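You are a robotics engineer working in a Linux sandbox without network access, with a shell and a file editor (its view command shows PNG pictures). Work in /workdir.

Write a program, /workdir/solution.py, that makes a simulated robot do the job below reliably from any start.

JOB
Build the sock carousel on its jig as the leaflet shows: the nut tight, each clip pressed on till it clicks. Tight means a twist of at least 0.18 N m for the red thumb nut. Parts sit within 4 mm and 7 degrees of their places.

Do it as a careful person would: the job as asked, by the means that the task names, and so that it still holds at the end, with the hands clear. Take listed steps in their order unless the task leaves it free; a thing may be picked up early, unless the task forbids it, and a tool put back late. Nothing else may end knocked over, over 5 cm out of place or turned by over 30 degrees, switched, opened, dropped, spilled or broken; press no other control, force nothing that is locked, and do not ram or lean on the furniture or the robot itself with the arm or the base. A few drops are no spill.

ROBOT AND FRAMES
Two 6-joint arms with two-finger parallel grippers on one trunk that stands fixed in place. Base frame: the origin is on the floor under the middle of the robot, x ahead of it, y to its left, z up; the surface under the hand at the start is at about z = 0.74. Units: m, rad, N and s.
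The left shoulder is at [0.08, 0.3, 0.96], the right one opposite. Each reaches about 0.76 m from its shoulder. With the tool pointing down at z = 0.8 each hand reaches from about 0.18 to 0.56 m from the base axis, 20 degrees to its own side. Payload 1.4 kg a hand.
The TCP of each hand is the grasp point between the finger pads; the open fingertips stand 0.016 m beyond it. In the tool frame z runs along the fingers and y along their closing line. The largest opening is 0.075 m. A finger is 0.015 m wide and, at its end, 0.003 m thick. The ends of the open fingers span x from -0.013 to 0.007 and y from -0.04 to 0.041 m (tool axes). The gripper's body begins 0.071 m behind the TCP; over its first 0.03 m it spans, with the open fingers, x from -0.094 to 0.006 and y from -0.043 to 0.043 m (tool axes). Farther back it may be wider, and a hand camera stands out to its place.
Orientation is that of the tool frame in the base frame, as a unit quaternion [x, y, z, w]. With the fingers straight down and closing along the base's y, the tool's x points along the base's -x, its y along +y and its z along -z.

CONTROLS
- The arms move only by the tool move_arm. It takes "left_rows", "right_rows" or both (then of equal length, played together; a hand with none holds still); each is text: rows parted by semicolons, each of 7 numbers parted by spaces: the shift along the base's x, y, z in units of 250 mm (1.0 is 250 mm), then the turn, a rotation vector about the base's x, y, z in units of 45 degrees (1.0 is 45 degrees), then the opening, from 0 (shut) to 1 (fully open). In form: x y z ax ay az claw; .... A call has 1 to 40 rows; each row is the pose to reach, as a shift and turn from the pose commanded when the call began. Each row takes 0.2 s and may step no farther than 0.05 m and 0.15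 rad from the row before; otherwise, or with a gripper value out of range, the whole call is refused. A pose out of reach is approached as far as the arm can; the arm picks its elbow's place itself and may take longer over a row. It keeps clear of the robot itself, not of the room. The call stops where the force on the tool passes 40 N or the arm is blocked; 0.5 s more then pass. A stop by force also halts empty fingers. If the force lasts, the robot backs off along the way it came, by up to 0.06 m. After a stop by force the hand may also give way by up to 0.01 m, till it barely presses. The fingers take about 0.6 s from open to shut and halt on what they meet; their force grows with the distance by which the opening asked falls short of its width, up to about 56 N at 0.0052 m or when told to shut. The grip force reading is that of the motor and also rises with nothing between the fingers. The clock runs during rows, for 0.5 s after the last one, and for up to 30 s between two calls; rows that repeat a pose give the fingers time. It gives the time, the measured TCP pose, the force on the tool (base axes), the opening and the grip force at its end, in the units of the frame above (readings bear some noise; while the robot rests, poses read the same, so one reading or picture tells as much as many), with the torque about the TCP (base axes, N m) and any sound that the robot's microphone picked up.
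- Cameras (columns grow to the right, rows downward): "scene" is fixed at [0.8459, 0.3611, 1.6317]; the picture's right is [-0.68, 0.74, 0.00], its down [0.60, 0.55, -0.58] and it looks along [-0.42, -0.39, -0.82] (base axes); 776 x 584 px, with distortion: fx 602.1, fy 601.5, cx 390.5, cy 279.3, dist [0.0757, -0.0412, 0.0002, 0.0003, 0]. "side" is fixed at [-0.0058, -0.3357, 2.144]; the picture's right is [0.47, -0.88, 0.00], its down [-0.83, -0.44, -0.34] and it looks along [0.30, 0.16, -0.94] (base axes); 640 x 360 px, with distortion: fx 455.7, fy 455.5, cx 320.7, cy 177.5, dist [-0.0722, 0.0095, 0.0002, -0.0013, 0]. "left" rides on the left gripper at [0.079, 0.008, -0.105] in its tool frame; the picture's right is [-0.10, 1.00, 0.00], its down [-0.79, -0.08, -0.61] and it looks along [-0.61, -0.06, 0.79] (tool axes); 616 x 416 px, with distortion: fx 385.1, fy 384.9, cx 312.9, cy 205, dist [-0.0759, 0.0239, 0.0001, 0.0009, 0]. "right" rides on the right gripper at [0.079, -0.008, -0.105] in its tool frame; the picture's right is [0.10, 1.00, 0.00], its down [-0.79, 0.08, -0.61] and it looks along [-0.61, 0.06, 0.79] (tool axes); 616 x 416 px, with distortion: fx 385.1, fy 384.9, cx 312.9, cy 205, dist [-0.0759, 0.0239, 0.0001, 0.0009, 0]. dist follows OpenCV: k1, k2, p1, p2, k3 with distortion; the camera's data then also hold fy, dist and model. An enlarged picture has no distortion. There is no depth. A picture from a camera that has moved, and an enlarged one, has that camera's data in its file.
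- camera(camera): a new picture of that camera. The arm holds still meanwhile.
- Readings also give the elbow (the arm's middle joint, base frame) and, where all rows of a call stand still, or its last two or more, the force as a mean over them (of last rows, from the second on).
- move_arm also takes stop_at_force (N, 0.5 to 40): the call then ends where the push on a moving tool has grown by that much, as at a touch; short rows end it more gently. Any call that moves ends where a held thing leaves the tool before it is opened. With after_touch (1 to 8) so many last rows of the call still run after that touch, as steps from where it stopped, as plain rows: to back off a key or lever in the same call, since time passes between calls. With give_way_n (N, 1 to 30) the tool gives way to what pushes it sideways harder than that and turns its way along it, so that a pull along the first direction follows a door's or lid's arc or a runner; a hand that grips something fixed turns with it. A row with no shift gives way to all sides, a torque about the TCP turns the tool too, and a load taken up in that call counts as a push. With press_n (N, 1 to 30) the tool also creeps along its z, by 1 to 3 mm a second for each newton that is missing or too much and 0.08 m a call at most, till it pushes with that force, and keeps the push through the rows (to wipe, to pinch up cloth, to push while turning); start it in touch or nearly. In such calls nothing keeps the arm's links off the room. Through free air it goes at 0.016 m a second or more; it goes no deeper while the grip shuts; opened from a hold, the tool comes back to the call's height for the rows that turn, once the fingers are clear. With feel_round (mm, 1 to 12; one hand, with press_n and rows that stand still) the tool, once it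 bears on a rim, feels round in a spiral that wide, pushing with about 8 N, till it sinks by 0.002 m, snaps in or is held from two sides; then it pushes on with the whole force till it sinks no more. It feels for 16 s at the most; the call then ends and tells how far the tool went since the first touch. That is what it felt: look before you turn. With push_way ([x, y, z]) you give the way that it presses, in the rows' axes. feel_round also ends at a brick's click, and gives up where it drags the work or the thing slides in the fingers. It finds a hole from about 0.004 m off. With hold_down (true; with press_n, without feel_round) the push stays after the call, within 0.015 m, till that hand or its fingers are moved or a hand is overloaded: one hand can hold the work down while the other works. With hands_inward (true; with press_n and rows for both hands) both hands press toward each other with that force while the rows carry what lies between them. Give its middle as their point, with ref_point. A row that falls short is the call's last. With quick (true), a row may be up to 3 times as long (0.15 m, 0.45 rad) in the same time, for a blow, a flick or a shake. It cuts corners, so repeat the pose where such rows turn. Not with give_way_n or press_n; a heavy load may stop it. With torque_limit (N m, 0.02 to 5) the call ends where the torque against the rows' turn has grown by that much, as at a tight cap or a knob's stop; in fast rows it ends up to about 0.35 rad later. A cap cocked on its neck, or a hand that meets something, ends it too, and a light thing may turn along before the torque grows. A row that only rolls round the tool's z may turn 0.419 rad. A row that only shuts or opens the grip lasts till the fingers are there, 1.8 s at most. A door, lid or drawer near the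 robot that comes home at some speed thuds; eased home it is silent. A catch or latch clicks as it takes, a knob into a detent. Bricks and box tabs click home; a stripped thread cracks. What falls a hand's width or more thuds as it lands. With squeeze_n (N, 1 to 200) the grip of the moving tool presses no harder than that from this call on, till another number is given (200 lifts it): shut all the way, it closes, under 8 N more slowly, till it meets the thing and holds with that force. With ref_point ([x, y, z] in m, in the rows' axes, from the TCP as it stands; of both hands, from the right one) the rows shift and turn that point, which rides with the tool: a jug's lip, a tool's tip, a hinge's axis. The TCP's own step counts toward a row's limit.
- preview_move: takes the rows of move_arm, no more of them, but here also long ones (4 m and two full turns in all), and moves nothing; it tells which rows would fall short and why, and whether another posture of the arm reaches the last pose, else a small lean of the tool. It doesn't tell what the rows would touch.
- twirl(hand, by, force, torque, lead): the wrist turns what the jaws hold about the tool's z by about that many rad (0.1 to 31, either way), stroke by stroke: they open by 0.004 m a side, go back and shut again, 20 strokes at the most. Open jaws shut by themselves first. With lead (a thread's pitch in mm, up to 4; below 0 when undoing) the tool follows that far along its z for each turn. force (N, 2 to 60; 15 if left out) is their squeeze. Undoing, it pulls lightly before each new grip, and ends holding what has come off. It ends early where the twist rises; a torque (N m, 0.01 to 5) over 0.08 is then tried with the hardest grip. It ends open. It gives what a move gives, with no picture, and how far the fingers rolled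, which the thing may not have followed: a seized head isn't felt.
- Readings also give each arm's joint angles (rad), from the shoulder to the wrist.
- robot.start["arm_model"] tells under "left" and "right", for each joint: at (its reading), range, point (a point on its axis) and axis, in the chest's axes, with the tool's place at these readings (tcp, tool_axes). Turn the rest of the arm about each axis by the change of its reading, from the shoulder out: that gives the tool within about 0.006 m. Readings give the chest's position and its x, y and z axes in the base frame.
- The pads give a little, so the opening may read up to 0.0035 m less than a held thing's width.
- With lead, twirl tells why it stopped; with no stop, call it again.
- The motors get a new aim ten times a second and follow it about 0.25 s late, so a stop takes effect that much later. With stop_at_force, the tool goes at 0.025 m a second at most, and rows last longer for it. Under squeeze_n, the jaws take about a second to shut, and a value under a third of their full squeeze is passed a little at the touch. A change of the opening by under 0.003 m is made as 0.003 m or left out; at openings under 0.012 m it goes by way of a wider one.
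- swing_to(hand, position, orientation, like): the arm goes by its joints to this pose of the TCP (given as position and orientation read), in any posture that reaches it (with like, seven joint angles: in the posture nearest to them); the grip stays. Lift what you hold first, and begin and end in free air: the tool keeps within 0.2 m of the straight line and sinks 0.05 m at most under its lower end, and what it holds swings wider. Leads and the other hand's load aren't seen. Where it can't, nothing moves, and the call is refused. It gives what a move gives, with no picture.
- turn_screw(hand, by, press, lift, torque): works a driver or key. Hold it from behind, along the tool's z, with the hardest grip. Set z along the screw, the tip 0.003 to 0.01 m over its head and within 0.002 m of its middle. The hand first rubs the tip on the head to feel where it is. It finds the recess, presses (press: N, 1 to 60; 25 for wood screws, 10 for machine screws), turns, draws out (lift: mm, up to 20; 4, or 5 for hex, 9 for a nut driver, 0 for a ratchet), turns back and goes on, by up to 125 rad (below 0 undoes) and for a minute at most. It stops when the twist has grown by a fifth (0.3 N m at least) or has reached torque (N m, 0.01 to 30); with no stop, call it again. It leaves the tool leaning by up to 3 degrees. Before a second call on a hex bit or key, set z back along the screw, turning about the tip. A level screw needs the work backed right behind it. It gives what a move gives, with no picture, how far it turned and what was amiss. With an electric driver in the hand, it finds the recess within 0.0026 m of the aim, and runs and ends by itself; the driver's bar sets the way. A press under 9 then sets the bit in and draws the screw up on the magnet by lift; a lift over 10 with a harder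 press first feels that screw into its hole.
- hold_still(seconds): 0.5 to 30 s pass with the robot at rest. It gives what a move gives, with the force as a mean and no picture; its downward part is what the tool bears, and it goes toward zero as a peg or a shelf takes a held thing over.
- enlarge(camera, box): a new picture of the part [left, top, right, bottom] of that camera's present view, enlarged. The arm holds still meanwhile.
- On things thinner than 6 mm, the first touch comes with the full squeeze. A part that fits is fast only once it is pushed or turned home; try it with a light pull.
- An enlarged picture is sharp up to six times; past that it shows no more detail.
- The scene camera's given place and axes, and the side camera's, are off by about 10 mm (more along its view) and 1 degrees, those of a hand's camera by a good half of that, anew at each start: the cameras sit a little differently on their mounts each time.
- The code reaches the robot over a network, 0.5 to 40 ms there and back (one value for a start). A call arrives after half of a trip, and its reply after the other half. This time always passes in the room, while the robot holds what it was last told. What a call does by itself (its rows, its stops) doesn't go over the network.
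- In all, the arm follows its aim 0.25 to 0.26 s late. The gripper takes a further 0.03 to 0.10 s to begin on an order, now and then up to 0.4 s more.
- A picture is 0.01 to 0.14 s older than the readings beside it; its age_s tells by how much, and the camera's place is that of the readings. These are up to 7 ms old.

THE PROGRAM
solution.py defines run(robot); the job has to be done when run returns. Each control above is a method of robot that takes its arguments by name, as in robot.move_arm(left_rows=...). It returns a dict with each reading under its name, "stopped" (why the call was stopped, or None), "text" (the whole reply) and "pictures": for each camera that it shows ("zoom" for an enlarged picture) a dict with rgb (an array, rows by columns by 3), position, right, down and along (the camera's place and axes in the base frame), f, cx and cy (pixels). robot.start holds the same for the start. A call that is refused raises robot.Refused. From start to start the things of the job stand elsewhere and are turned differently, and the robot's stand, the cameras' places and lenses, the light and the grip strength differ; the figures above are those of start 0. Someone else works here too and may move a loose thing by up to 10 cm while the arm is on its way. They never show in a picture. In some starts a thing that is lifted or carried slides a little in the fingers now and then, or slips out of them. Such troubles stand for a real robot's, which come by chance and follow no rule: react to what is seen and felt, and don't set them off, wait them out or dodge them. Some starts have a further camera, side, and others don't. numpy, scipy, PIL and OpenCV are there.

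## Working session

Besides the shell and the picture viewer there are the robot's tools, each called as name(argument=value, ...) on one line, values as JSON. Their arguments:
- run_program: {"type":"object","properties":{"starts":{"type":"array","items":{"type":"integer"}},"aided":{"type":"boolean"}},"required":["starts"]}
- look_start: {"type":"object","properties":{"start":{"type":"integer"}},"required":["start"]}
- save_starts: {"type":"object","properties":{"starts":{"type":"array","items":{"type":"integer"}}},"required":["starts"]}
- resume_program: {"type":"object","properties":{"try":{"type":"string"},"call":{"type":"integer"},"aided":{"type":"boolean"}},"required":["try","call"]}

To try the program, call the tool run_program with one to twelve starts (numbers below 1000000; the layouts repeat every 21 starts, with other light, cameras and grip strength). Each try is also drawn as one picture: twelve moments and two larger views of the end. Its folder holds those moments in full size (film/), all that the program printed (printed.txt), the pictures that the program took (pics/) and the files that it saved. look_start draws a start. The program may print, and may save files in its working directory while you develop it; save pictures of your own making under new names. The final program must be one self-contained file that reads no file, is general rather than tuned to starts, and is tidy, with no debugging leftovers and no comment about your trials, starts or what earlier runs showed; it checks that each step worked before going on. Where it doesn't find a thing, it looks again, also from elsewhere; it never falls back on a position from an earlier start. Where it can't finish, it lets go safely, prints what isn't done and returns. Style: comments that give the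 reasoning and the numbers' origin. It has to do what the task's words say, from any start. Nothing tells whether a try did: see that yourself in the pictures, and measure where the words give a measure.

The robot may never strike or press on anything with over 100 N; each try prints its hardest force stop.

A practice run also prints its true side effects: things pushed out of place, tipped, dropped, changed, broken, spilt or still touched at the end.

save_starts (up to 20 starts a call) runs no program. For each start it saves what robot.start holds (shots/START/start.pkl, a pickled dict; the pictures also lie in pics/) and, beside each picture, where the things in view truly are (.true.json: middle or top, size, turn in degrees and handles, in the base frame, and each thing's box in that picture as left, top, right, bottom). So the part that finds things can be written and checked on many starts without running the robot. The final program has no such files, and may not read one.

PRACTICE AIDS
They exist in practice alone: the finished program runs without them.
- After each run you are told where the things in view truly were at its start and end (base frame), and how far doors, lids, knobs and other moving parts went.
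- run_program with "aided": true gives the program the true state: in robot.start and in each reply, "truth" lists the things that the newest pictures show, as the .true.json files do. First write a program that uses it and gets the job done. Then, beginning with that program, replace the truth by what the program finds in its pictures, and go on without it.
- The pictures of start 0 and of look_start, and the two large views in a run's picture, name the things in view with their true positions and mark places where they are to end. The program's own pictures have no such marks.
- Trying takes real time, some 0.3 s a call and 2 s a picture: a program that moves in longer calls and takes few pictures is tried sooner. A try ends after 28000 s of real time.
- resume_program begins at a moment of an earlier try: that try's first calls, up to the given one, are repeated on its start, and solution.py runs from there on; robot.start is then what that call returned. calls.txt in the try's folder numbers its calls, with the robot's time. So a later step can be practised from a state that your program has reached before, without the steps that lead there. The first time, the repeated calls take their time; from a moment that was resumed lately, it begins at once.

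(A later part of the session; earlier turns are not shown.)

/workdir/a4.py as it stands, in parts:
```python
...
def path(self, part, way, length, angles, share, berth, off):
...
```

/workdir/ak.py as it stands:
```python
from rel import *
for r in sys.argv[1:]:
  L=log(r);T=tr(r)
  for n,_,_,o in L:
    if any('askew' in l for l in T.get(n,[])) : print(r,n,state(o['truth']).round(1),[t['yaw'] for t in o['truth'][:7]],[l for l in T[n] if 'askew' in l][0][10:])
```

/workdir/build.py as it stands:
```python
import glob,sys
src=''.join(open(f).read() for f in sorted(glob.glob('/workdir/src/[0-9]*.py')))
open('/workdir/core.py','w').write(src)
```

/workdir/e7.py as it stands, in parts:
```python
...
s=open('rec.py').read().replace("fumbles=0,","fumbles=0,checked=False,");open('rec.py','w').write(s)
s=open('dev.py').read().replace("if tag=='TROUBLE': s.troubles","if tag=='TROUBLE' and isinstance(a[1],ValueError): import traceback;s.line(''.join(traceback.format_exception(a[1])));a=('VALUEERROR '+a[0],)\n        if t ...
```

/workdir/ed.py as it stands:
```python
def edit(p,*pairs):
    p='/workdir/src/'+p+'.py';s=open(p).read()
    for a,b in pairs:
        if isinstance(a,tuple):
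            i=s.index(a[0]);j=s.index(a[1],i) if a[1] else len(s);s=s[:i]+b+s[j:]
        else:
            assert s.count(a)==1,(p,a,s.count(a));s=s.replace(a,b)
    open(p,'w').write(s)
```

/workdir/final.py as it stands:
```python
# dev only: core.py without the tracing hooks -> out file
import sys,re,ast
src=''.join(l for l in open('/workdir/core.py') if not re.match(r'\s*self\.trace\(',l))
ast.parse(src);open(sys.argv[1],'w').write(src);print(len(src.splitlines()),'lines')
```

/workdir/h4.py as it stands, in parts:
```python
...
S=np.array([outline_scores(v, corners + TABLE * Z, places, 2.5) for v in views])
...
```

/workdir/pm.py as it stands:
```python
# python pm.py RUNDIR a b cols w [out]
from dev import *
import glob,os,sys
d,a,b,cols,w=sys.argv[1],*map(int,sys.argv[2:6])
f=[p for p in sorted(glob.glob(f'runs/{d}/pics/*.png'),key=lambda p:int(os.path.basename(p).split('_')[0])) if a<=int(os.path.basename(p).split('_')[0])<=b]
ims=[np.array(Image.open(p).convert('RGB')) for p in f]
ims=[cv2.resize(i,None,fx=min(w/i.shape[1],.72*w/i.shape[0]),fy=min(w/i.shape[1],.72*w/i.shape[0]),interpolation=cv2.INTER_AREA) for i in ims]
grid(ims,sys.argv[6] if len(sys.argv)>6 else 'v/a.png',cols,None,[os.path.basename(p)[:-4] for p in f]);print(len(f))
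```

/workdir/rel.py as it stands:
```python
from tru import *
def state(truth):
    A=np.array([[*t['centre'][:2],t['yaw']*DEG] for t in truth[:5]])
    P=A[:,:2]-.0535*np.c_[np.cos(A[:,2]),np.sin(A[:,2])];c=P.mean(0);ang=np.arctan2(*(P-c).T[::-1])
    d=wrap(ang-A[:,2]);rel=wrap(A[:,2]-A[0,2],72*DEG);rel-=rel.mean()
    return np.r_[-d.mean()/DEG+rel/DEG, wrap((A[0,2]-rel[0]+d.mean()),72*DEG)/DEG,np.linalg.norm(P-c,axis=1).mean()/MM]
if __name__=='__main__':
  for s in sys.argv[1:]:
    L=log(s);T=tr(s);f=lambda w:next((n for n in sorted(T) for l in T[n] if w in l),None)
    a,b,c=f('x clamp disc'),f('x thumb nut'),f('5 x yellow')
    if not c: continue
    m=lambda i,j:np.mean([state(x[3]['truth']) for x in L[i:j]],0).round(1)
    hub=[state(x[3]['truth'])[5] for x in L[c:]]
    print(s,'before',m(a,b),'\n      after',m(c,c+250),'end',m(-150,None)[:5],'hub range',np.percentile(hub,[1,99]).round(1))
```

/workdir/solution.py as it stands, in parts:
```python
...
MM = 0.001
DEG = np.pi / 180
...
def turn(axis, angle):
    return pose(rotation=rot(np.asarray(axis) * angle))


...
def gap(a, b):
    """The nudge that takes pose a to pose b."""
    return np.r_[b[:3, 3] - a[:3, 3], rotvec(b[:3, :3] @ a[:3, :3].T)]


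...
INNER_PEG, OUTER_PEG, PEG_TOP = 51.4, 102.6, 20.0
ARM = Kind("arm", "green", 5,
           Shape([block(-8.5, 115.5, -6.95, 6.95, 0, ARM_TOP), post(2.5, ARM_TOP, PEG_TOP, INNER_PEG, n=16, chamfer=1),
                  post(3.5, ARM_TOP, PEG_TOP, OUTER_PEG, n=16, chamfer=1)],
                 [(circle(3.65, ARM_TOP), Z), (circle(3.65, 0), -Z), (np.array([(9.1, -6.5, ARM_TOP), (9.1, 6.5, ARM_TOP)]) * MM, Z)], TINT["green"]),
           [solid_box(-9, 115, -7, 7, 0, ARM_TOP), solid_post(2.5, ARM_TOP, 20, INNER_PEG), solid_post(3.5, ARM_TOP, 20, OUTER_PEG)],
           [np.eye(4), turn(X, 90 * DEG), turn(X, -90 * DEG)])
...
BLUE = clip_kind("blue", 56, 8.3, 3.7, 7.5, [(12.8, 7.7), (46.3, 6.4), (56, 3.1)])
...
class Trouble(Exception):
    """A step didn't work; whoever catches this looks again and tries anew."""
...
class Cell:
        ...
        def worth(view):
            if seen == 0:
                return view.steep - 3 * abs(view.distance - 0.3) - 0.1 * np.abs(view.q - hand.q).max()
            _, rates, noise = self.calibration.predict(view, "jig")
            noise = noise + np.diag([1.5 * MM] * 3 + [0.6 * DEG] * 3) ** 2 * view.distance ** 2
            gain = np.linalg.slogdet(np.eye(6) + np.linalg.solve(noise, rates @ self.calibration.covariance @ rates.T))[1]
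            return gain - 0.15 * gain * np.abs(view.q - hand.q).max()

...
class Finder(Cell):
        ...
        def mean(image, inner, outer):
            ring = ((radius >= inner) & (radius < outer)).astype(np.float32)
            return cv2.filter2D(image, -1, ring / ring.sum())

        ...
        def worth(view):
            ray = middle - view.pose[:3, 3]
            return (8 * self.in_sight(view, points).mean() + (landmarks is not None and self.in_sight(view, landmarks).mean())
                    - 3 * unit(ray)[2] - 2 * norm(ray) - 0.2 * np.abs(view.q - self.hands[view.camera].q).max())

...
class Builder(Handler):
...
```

```bash
cd /workdir && cat > mc.py <<'E'
import numpy as np
r=np.random.default_rng(0)
def sim(th,n,est,meas=.45,push=1.4,dist=.5,N=4000):
    ok=par=cnt=0
    for _ in range(N):
        d=r.normal(0,1.25,5)+r.normal(0,.4)
        for left in range(n,-1,-1):
            a=d+r.normal(0,meas,5);a-=est(a);k=np.abs(a).argmax()
            if abs(a[k])<th or not left: break
            cnt+=1;d+=r.normal(0,dist,5);new=r.normal(0,push)
            d[k]=new if (new-d[k])*a[k]<0 else d[k]
        p=r.normal(0,.3,5)
        ok+=np.abs(np.radians(d)*102+p).max()<4;par+=np.abs(np.radians(d)*54+p).max()<4
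    return '%.2f %.3f pushes %.1f'%(ok/N,par/N,cnt/N)
for th,n,est in [(3,5,np.median),(2,5,np.mean),(1.7,8,np.mean),(1.5,8,np.mean),(1.5,12,np.mean)]:
    print(th,n,est.__name__,sim(th,n,est))
E
OMP_NUM_THREADS=1 python mc.py; OMP_NUM_THREADS=1 timeout 120 python ak.py $(ls runs | grep '^038_') | cut -c1-170
```

```text
3 5 median 0.68 0.997 pushes 0.2
2 5 mean 0.76 0.998 pushes 0.5
1.7 8 mean 0.81 1.000 pushes 1.0
1.5 8 mean 0.84 0.999 pushes 1.5
1.5 12 mean 0.84 1.000 pushes 1.5
038_start102 474 [ 0.2 -1.8  0.2  1.2 -0.8 -3.2 21. ] [-147.0, -77.0, -3.0, 70.0, 140.0, 30.0, -122.0] [-1.3  0.   1.1 -0.7  0.3] [-0.5  1.7 -3.6]
038_start102 794 [-0.5 -1.5 -0.5  0.5 -1.5 -2.5 20.8] [-147.0, -76.0, -3.0, 70.0, 140.0, 30.0, -122.0] [-1.1  0.7  1.7 -0.7  0. ] [ 0.   1.9 -3.1]
038_start102 1067 [-1.8 -2.8 -1.8  0.2 -1.8 -0.2 20.7] [-146.0, -75.0, -2.0, 72.0, 142.0, 32.0, -120.0]  [-1.1 -0.   2.2  0.   0.5] [ 0.3  2.  -2. ]
038_start126 631 [-0.8 -0.8  2.2  0.2  0.2 -3.2 20.8] [-4.0, 68.0, -145.0, 141.0, -75.0, 111.0, 170.0] [ 0.7 -0.1  0.  -1.1  2.6] [ 0.   0.9 -3.8]
038_start126 902 [-1.3 -0.3  2.7  0.7 -0.3 -1.7 20.7] [-3.0, 70.0, -143.0, 143.0, -74.0, 113.0, 172.0] [ 1.2  0.  -0.2 -1.1  2.4] [ 0.5  0.2 -1.9]
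038_start126 1217 [-2.1 -1.1  2.9  0.9 -0.1 -0.9 21. ] [-3.0, 70.0, -142.0, 144.0, -73.0, 113.0, 173.0]  [ 1.5 -1.   0.  -1.7  3.8] [ 1.   0.6 -1.9]
038_start126 1244 [-2.4 -0.4  0.6  1.6  0.6 -4.6 20.9] [-7.0, 67.0, -148.0, 141.0, -76.0, 110.0, 170.0]  [ 1.5 -0.8  0.  -2.1  0.1] [ 0.3  0.6 -4.4]
038_start53 379 [ 0.2 -0.8 -0.8  1.2  1.2 -3.2 20.4] [69.0, -76.0, -4.0, 142.0, -146.0, -7.0, 146.0] [ 1.5  1.   0.  -1.1 -0.7] [ 0.  -0.1 -3.1]
038_start53 793 [-0.2 -1.2 -1.2  0.8 -0.2 -2.8 20.6] [69.0, -76.0, -4.0, 142.0, -147.0, -7.0, 146.0] [ 1.   0.7  0.  -0.9 -1. ] [-0.4 -1.6 -3.3]
038_start53 1103 [-1.2 -0.2 -1.2 -0.2  0.8 -1.8 20.6] [69.0, -74.0, -3.0, 142.0, -145.0, -6.0, 147.0]  [ 0.6  1.1 -0.8  0.  -1.2] [-0.2 -1.2 -2.3]
038_start54 376 [ 0.8  1.8  1.8  1.8  1.8 -3.8 20.8] [141.0, -146.0, -74.0, 70.0, -2.0, 100.0, 101.0] [-0.3 -1.1  0.1  0.   0.1] [ 0. -2. -2.]
038_start54 635 [-1.  0.  1.  0.  0. -2. 21.] [141.0, -146.0, -73.0, 70.0, -2.0, 101.0, 102.0] [ 0.3 -0.5  0.9  0.  -0.5] [ 0.4 -1.8 -1.4]
038_start54 906 [-0.3  0.7  1.7 -0.3  0.7 -0.7 20.7] [143.0, -144.0, -71.0, 71.0, 0.0, 103.0, 104.0] [ 0.7 -0.   0.7  0.  -1. ] [ 0.6 -1.9 -0.2]
038_start55 370 [-1.2 -1.2 -1.2 -0.2 -0.2 -2.8 20.4] [140.0, -4.0, 68.0, -75.0, -147.0, 101.0, 149.0] [ 0.   0.8 -0.5 -0.5  0.6] [ 0.6 -0.7 -3.6]
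038_start55 656 [-1.  -1.  -0.  -0.  -0.  -3.  20.8] [140.0, -4.0, 69.0, -75.0, -147.0, 101.0, 149.0] [-0.4  0.5 -0.4  0.   0.9] [ 0.2 -0.3 -3.4]
038_start55 918 [-0.2 -0.2 -1.2  0.8  0.8 -2.8 20.7] [141.0, -3.0, 68.0, -74.0, -146.0, 102.0, 150.0] [-0.8  1.6 -0.1  0.   1.1] [ 0.5  1.4 -3.3]
038_start56 494 [ 1.9  1.9 -1.1  0.9  1.9 -3.9 21.1] [-146.0, -74.0, -5.0, 141.0, 70.0, -160.0, 23.0] [ 0.   0.8 -1.9  0.6 -0.4] [-0.1  1.4 -2.4]
038_start56 796 [ 1.7  1.7 -1.3  0.7  0.7 -2.7 21.2] [-145.0, -73.0, -4.0, 142.0, 70.0, -159.0, 24.0] [-0.5  0.3 -2.9  0.7  0. ] [-0.1  1.2 -1.6]
038_start56 1117 [ 1.1  1.1 -2.9 -1.9 -0.9 -1.1 21. ] [-144.0, -72.0, -4.0, 141.0, 70.0, -158.0, 25.0]  [-0.2  1.6 -1.8  1.7  0. ] [-0.6  0.6 -2.8]
038_start57 399 [-3.1 -1.1 -0.1 -4.1 -0.1 -2.9 20.7] [66.0, -76.0, -147.0, -7.0, 141.0, -166.0, 123.0] [ 0.3  0.   0.9 -3.  -3.5] [ 0.6  1.8 -2.8]
038_start57 424 [-2.5 -0.5  0.5  2.5  0.5  2.5 20.9] [72.0, -70.0, -141.0, 5.0, 147.0, -160.0, 129.0] [ 0.  -0.2  0.5 -2.5  1.7] [-0.3  1.7  2.6]
038_start57 721 [-2.  -0.  -0.   3.   1.   2.  20.6] [72.0, -70.0, -142.0, 5.0, 147.0, -160.0, 128.0] [ 0.  -0.5  0.7 -3.2  1.9] [0.5 1.5 2.9]
038_start57 744 [ 0.8 -0.2 -0.2  1.8 -0.2  3.2 20.9] [76.0, -69.0, -141.0, 5.0, 147.0, -160.0, 129.0] [-0.7 -0.8  0.   0.9  1.8] [-0.3  2.   3.1]
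038_start57 1041 [-0.4 -1.4 -1.4  1.6 -0.4  2.4 20.9] [74.0, -71.0, -143.0, 4.0, 146.0, -162.0, 127.0]  [-1.2 -1.2  0.   1.   2.7] [0.7 1.5 1.4]
038_start61 376 [ 0.2  0.2  0.2 -0.8 -0.8 -3.2 20.9] [-147.0, -75.0, 141.0, -4.0, 68.0, 171.0, -17.0] [ 0.9 -0.5 -0.1  0.   0. ] [-0.3  1.6 -3.1]
038_start61 641 [-0.3 -0.3  0.7 -1.3 -1.3 -2.7 21. ] [-147.0, -75.0, 142.0, -4.0, 68.0, 171.0, -17.0] [ 1.2 -0.6 -0.1  0.5  0. ] [ 0.8  1.6 -3.2]
038_start61 968 [ 0.1  1.1  1.1 -3.9 -1.9 -1.1 21. ] [-145.0, -72.0, 144.0, -5.0, 69.0, 173.0, -15.0] [ 0.8 -3.8 -2.2  0.   0.4] [ 1.2 -0.7 -1.1]
038_start61 1001 [ 0.7  0.7  1.7 -0.3 -1.3  2.3 20.9] [-141.0, -69.0, 148.0, 2.0, 73.0, 177.0, -11.0]  [ 1.1 -0.4 -1.7  0.8  0. ] [0.  1.8 2.8]
038_start64 374 [ -1.3  -1.3  -0.3  -2.3  -1.3 -28.7  21. ] [114.0, -102.0, -29.0, 41.0, -174.0, -18.0, -99.0] [ 0.5 -1.3  0.1  0.  -0.4] [-1.2  0.9 -2.6]
038_start64 806 [ -1.7  -0.7  -0.7  -2.7  -1.7 -28.3  21.1] [114.0, -101.0, -29.0, 41.0, -174.0, -18.0, -99.0] [ 1.2 -0.6  0.1  0.  -0.3] [-1.   1.1 -2.5]
038_start64 1092 [ -0.7   0.3   0.3  -1.7  -0.7 -29.3  20.7] [114.0, -101.0, -29.0, 41.0, -174.0, -18.0, -99.0]  [ 0.7 -1.6  0.6  0.  -1.1] [-0.5  0.5 -2.3]
038_start65 417 [-0.5  0.5  0.5  1.5  1.5 -3.5 21.1] [68.0, 141.0, -75.0, -146.0, -2.0, -18.0, 163.0] [-0.2  0.3  0.  -1.2  0.2] [-0.1 -0.1 -2.6]
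038_start65 749 [-0.9  1.1  1.1  1.1  1.1 -3.1 21.1] [68.0, 142.0, -74.0, -146.0, -2.0, -18.0, 164.0] [ 0.1  0.3 -0.1 -1.9  0. ] [ 0.7 -0.5 -2.2]
038_start65 1008 [-0.5  1.5  2.5  1.5  1.5 -3.5 21. ] [68.0, 142.0, -73.0, -146.0, -2.0, -17.0, 164.0]  [ 0.3 -0.   0.  -1.5  1.2] [ 0.7 -1.9 -2.6]
038_start73 384 [-0.5  2.5  1.5 -1.5  0.5 -4.5 20.8] [-5.0, -74.0, -147.0, 66.0, 140.0, 91.0, 161.0] [-1.7  0.  -1.2  0.7  1.5] [ 0.3 -1.  -3.4]
038_start73 651 [-2.6  0.4 -0.6 -2.6 -1.6 -2.4 20.7] [-5.0, -74.0, -147.0, 67.0, 140.0, 92.0, 161.0] [-2.3  0.  -1.6  0.4  1.2] [ 0.6 -1.9 -3.1]
038_start73 966 [-1.1  0.9 -0.1 -2.1 -0.1 -0.9 20.8] [-2.0, -72.0, -145.0, 69.0, 143.0, 94.0, 163.0] [-2.6  0.  -0.8  0.7  0.9] [ 1.3 -1.3 -0.8]
038_start87 501 [ 1.8 -1.2 -0.2  0.8 -0.2 -2.8 20.8] [143.0, -76.0, -147.0, 70.0, -3.0, -130.0, -110.0] [ 1.6  0.9 -0.9  0.  -0.1] [-0.4  1.3 -2.6]
038_start87 833 [ 4.5  1.5  2.5 -0.5  1.5 -3.5 20.7] [145.0, -74.0, -145.0, 68.0, -2.0, -129.0, -108.0] [ 2.3 -1.9 -0.7  1.2  0. ] [ 0.3  1.7 -2. ]
038_start87 1135 [ 1.8 -1.2  0.8 -4.2 -3.2 -0.8 20.9] [145.0, -74.0, -144.0, 67.0, -4.0, -128.0, -107.0]  [ 2.1 -3.8  0.   1.7 -2.3] [ 1.2 -0.1 -1.2]
038_start87 1173 [ 3.7  0.7  2.7  1.7 -1.3  1.3 20.9] [149.0, -70.0, -140.0, 75.0, 0.0, -124.0, -104.0]  [ 2.2  0.  -0.7  1.2 -1.7] [-0.5  1.5  2.7]
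```

```bash
cd /workdir && grep -n "def askew" -A62 src/90_build.py; grep -n "skew" src/*.py | grep -v askew; grep -n "OUTER_PEG" src/*.py | head -3; tail -12 src/9*.py | tail -14; OMP_NUM_THREADS=1 python pm.py 050_start707 103 170 4 400 v/b.png; sed -n 96,150p runs/050_start707/calls.txt | tr '\n' ';'
```

```text
367:    def askew(self):
368-        """Measures by what angle each clamped arm is out of line. The disc hides the hub, so the arms' median stands for it."""
369-        for arm, view in self.views_of(self.fitted(ARM)):
370-            slot, place = self.swung(view, arm)
371-            self.trace("arm", view, [(ARM.shape, place)], untwist(inv(slot) @ place)[[0, 1, 5]] / [MM, MM, DEG])
372-            self.move_arm_to(arm, place)
373-        angles = np.array([wrap(gap(self.hub, arm.place)[5], SLOT_TURN) for arm in self.fitted(ARM)])
374-        self.hub = self.hub @ turn(Z, np.median(angles))
375-        return angles - np.median(angles)
376-
377-    def straighten(self, arm, way, overrun):
378-        """Pushes an arm round its pin (way is 1 for anticlockwise, or -1) till it is in line with the hub,
379-        which first gives way to the end of its play. overrun is the angle that is allowed for all else that gives."""
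380-        across = way * arm.place[:3, 1]
381-        slot = min((self.jig @ turn(Z, k * SLOT_TURN - way * HUB_STOP) @ shift(PIN_RADIUS * MM) for k in range(5)),
382-                   key=lambda slot: norm(slot[:3, 3] - arm.place[:3, 3]))
383-        # The longest lever is between the two clips, 0.4 of the way from the arm's middle to its end.
384-        hand = self.begin_push(self.plan_shove(arm, hand, np.array([[*across, 3 * MM, 0]]), (12 * MM, 20 * MM), (-0.3, 0.4, 0.5))
385-                               for hand in self.hands.values()).hand
386-        start, idle, total, lag = hand.tool, hand.force, np.zeros(6), 0.0
387-        # Sideways, the hand stays 3 mm behind its command for each newton.
388-        while lag < 60 * MM and (idle - hand.force) @ across < 18:
389-            tips = apply(inv(slot @ turn(Z, way * overrun)) @ hand.tool, hand.balls()[:, :3])
390-            tips = tips[tips[:, 2] < ARM_TOP * MM]
391-            # Fingertips that ride up would slip over the bar.
392-            left = -ARM.high[1] - (way * tips[:, 1]).max() if (tips[:, 2] < 7.5 * MM).any() else 0.0
393-            self.trace("swing", None, left / MM, lag / MM, tips.min(axis=0, initial=1) / MM, hand.force)
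394-            if left < 0.5 * MM:
395-                break
396-            step = 0.7 * gap(hand.tool, start)
397-            step[:3] += across * (np.clip(left, 2 * MM, 7 * MM) - step[:3] @ across)
398-            hand.slide(step, 4 * MM)
399-            total += step
400-            lag = (total - gap(start, hand.tool))[:3] @ across
401-        self.move_arm_to(arm, slot)
402-        hand.slide(gap(start, hand.tool) - total - np.r_[across * 8 * MM, 0, 0, 0], 0.01)
403-        hand.settle(backed(hand.tool, HOVER), 5 * MM, 0.015, 2)
404-
405-    def shows(self, view, clip):
406-        """Whether a picture shows a clip on its peg: by its colour or, in deep shadow, by its edges."""
407-        place, score = self.fit_part(view, clip.kind, clip.place, [2 * MM, 2 * MM, 0.5 * MM, 1 * DEG, 1 * DEG, 4 * DEG],
408-                                     view.reaches(clip.middle, (2.5, 2, 1.5)), [clip])
409-        _, colour = self.colour_share(view, clip.kind, place)
410-        self.trace("clip", view, [(clip.kind.shape, place)], score, float(colour))
411-        return colour > 0.35 or score > 0.35
412-
413-    def check_work(self):
414-        """Looks the carousel over: puts right any arm that a push has turned, and notes any clip that has come off."""
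415-        overruns = {}
416-        for pushes_left in range(5, -1, -1):
417-            angles = self.askew()
418-            k = np.abs(angles).argmax()
419-            self.trace("askew", None, angles / DEG, gap(self.jig, self.hub)[[0, 1, 5]] / [MM, MM, DEG])
420-            self.skew = abs(angles[k])
421-            if self.skew < 3 * DEG or not pushes_left:
422-                break
423-            # Hub and hand give by about 3 degrees' worth. Where a push has fallen short, the next one goes that much farther.
424-            push = k, -np.sign(angles[k])
425-            overruns[push] = overruns[push] + 0.8 * abs(angles[k]) if push in overruns else 3 * DEG
426-            with contextlib.suppress(Trouble):
427-                self.straighten(self.fitted(ARM)[k], push[1], overruns[push])
428-        missing = self.fitted(YELLOW) + self.fitted(BLUE)
429-        for _ in range(2):
src/70_cell.py:49:        self.turned = self.skew = 0.0
src/90_build.py:420:            self.skew = abs(angles[k])
src/90_build.py:421:            if self.skew < 3 * DEG or not pushes_left:
src/90_build.py:491:    undone = [words for words, _ in builder.steps_left()] + ["bring an arm within 7 degrees of its place"] * bool(builder.skew > 7 * DEG)
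src/45_things.py:133:INNER_PEG, OUTER_PEG, PEG_TOP = 51.4, 102.6, 20.0
src/45_things.py:136:                  post(3.5, ARM_TOP, PEG_TOP, OUTER_PEG, n=16, chamfer=1)],
src/45_things.py:138:           [solid_box(-9, 115, -7, 7, 0, ARM_TOP), solid_post(2.5, ARM_TOP, 20, INNER_PEG), solid_post(3.5, ARM_TOP, 20, OUTER_PEG)],
                action()


def run(robot):
    builder = Builder(robot)
    try:
        builder.build()
    except (Trouble, Lacking, ValueError, robot.Refused) as reason:
        print("Stopped:", reason)
    builder.leave()
    undone = [words for words, _ in builder.steps_left()] + ["bring an arm within 7 degrees of its place"] * bool(builder.skew > 7 * DEG)
    print("Not done: " + "; ".join(undone) if undone else "The carousel is built.")
14
96 184.7 s enlarge;97 185.8 s move_arm;98 186.5 s move_arm;99 187.8 s move_arm;100 188.6 s move_arm;101 189.5 s move_arm;102 190.6 s move_arm;103 194.2 s move_arm;104 196.6 s move_arm;105 199.9 s move_arm;106 199.9 s camera;107 200.1 s enlarge;108 200.8 s move_arm;109 202.2 s move_arm;110 202.9 s move_arm;111 203.6 s move_arm;112 206.7 s move_arm;113 207.4 s move_arm;114 208.3 s move_arm;115 209.3 s move_arm;116 211.2 s move_arm;117 216.0 s move_arm;118 217.3 s move_arm;119 217.3 s camera;120 217.5 s enlarge;121 219.9 s move_arm;122 224.9 s move_arm;123 226.3 s move_arm;124 226.3 s camera;125 226.4 s enlarge;126 232.7 s move_arm;127 236.7 s move_arm;128 236.7 s camera;129 236.8 s enlarge;130 238.1 s move_arm;131 239.6 s move_arm;132 240.3 s move_arm;133 242.1 s move_arm;134 243.3 s move_arm;135 244.4 s move_arm;136 244.4 s enlarge;137 251.5 s move_arm;138 252.4 s move_arm;139 253.1 s move_arm;140 254.4 s move_arm;141 257.9 s move_arm;142 259.0 s move_arm;143 262.0 s move_arm;144 262.0 s enlarge;145 262.9 s move_arm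;146 263.6 s move_arm;147 265.0 s move_arm;148 265.9 s move_arm;149 267.0 s move_arm;150 267.7 s move_arm;
```

View /workdir/v/b.png

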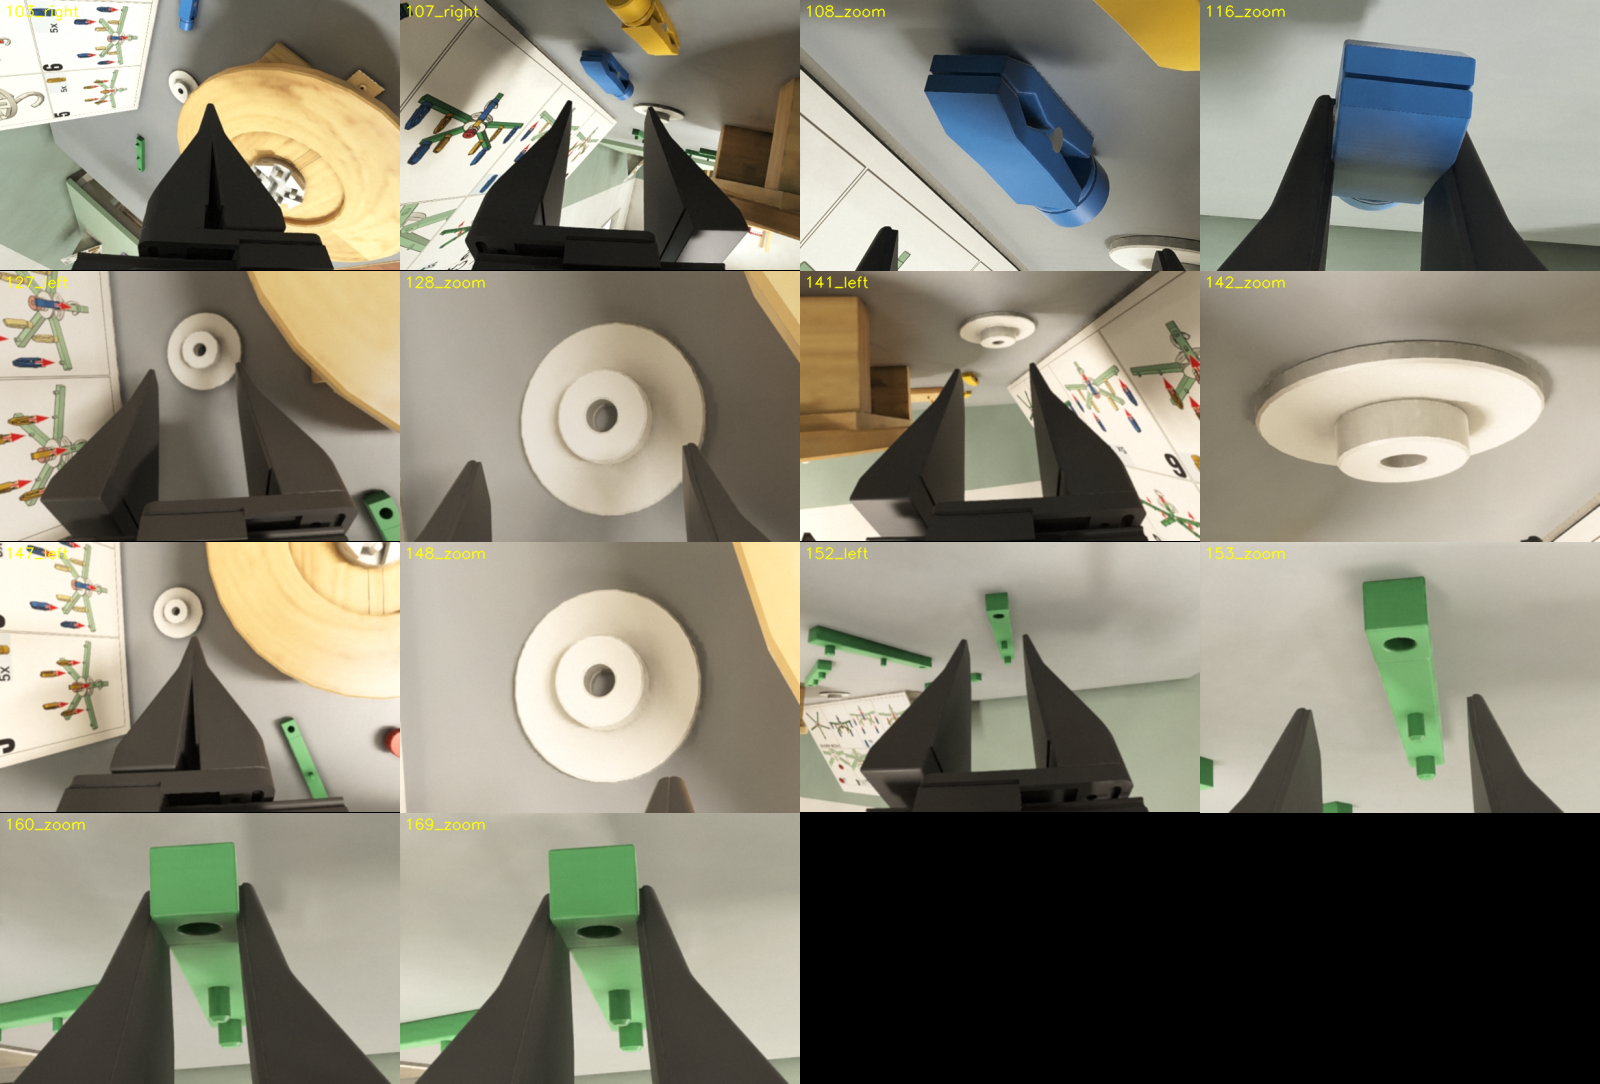

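```bash
cd /workdir && cat > /tmp/e.py <<'E'
from ed import edit
edit('90_build',
("so the arms' median stands for it.", "so the arms' mean stands for it."),
("""        self.hub = self.hub @ turn(Z, np.median(angles))
        return angles - np.median(angles)
""","""        self.hub = self.hub @ turn(Z, angles.mean())
        return angles - angles.mean()
"""),
('''    def shows(self, view, clip):
''','''    def true_up(self, limits):
        """Straightens the arm that is most out of line, once for each of these angles, till none is out by as much."""
        # Hub and hand give by about 3 degrees' worth.
        overruns, pushed = {(k, way): 3 * DEG for k in range(ARM.count) for way in (-1, 1)}, None
        for limit in limits + [np.inf]:
            angles = self.askew()
            self.trace("askew", None, angles / DEG, gap(self.jig, self.hub)[[0, 1, 5]] / [MM, MM, DEG])
            if pushed:
                # Made again, the same push would miss by as much, so that is allowed for.
                overruns[pushed] -= 0.8 * pushed[1] * angles[pushed[0]]
            k, pushed = np.abs(angles).argmax(), None
            self.skew, way = abs(angles[k]), 1 if angles[k] < 0 else -1
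            if self.skew < limit:
                return
            with contextlib.suppress(Trouble):
                self.straighten(self.fitted(ARM)[k], way, overruns[k, way])
                pushed = k, way

    def shows(self, view, clip):
'''),
("""        overruns = {}
        for pushes_left in range(5, -1, -1):
            angles = self.askew()
            k = np.abs(angles).argmax()
            self.trace("askew", None, angles / DEG, gap(self.jig, self.hub)[[0, 1, 5]] / [MM, MM, DEG])
            self.skew = abs(angles[k])
            if self.skew < 3 * DEG or not pushes_left:
                break
            # Hub and hand give by about 3 degrees' worth. Where a push has fallen short, the next one goes that much farther.
            push = k, -np.sign(angles[k])
            overruns[push] = overruns[push] + 0.8 * abs(angles[k]) if push in overruns else 3 * DEG
            with contextlib.suppress(Trouble):
                self.straighten(self.fitted(ARM)[k], push[1], overruns[push])
""","""        # Once all clips are on, the first pushes aim closer than they must, by what the pictures may be off.
        closer = [MOST_SKEW - 0.7 * DEG] * 6 if len(self.fitted(BLUE)) == BLUE.count else []
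        self.true_up(closer + [MOST_SKEW] * 5)
"""),
('["bring an arm within 7 degrees of its place"] * bool(builder.skew > 7 * DEG)','["bring an outer clip within 4 mm of its place"] * bool(builder.skew > MOST_SKEW)'))
edit('45_things',("INNER_PEG, OUTER_PEG, PEG_TOP = 51.4, 102.6, 20.0\n","INNER_PEG, OUTER_PEG, PEG_TOP = 51.4, 102.6, 20.0\n# An arm that is turned on its pin by this angle carries its outer clip the 4 mm that are allowed from its place.\nMOST_SKEW = 4.0 / OUTER_PEG\n"))
E
PYTHONPATH=. python /tmp/e.py && python build.py && python final.py solution.py && diff sol_050.py solution.py; cat > /tmp/m.py <<'E'
import sys;sys.path.insert(0,'/workdir')
import numpy as np, solution as S
r=np.random.default_rng(1);D=S.DEG
class F:
    true_up=S.Builder.true_up
    def __init__(s): s.d=r.normal(0,1.25,5)*D+r.normal(0,.4)*D;s.b={(k,w):r.normal(0,1.1)*D for k in range(5) for w in(-1,1)};s.n=0
    def askew(s): a=s.d+r.normal(0,.45,5)*D;return a-a.mean()
    def fitted(s,k): return list(range(5))
    def straighten(s,k,w,o):
        s.n+=1
        if r.random()<.1: raise S.Trouble('x')
        s.d+=r.normal(0,.5,5)*D;new=w*(o-3*D+s.b[k,w])+r.normal(0,.8)*D
        if (new-s.d[k])*w>0: s.d[k]=new
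R=[]
for _ in range(3000):
    f=F();f.true_up([S.MOST_SKEW-.7*D]*6+[S.MOST_SKEW]*5);R.append((abs(f.d).max()*102.6<4,abs(f.d).max()*54<4,f.n,f.skew>S.MOST_SKEW))
print(np.mean(R,0))
E
OMP_NUM_THREADS=1 python /tmp/m.py; sed -n '/def begin_push/,/^    def /p' solution.py
```

```text
2969 lines
745a746,747
> # An arm that is turned on its pin by this angle carries its outer clip the 4 mm that are allowed from its place.
> MOST_SKEW = 4.0 / OUTER_PEG
2841c2843
<         """Measures by what angle each clamped arm is out of line. The disc hides the hub, so the arms' median stands for it."""
---
>         """Measures by what angle each clamped arm is out of line. The disc hides the hub, so the arms' mean stands for it."""
2846,2847c2848,2849
<         self.hub = self.hub @ turn(Z, np.median(angles))
<         return angles - np.median(angles)
---
>         self.hub = self.hub @ turn(Z, angles.mean())
>         return angles - angles.mean()
2875a2878,2894
>     def true_up(self, limits):
>         """Straightens the arm that is most out of line, once for each of these angles, till none is out by as much."""
>         # Hub and hand give by about 3 degrees' worth.
>         overruns, pushed = {(k, way): 3 * DEG for k in range(ARM.count) for way in (-1, 1)}, None
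>         for limit in limits + [np.inf]:
>             angles = self.askew()
>             if pushed:
>                 # Made again, the same push would miss by as much, so that is allowed for.
>                 overruns[pushed] -= 0.8 * pushed[1] * angles[pushed[0]]
>             k, pushed = np.abs(angles).argmax(), None
>             self.skew, way = abs(angles[k]), 1 if angles[k] < 0 else -1
>             if self.skew < limit:
>                 return
>             with contextlib.suppress(Trouble):
>                 self.straighten(self.fitted(ARM)[k], way, overruns[k, way])
>                 pushed = k, way
> 
2885,2896c2904,2906
<         overruns = {}
<         for pushes_left in range(5, -1, -1):
<             angles = self.askew()
<             k = np.abs(angles).argmax()
<             self.skew = abs(angles[k])
<             if self.skew < 3 * DEG or not pushes_left:
<                 break
<             # Hub and hand give by about 3 degrees' worth. Where a push has fallen short, the next one goes that much farther.
<             push = k, -np.sign(angles[k])
<             overruns[push] = overruns[push] + 0.8 * abs(angles[k]) if push in overruns else 3 * DEG
<             with contextlib.suppress(Trouble):
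<                 self.straighten(self.fitted(ARM)[k], push[1], overruns[push])
---
>         # Once all clips are on, the first pushes aim closer than they must, by what the pictures may be off.
>         closer = [MOST_SKEW - 0.7 * DEG] * 6 if len(self.fitted(BLUE)) == BLUE.count else []
>         self.true_up(closer + [MOST_SKEW] * 5)
2958c2968
<     undone = [words for words, _ in builder.steps_left()] + ["bring an arm within 7 degrees of its place"] * bool(builder.skew > 7 * DEG)
---
>     undone = [words for words, _ in builder.steps_left()] + ["bring an outer clip within 4 mm of its place"] * bool(builder.skew > MOST_SKEW)
[0.83766667 0.99933333 1.422      0.        ]
    def begin_push(self, plans):
        """Brings a hand to the start of the cheapest of the planned pushes, and returns that."""
        plan = cheapest(plans, -0.5)
        if plan is None:
            raise Trouble("there is no room for a push")
        hand, (above, near, start, *_) = plan.hand, plan.path
        self.attempt = hand, start
        self.reopen(hand, 0.0)
        self.go(hand, above)
        hand.settle(near, 2 * MM, tries=2)
        hand.settle(start, 1.5 * MM, 4 * MM, tries=2)
        return plan

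    def shove(self, part):
```

```bash
cd /workdir && cp solution.py sol_051.py && cp -r src src_bak_051
```

```text
(no output)
```

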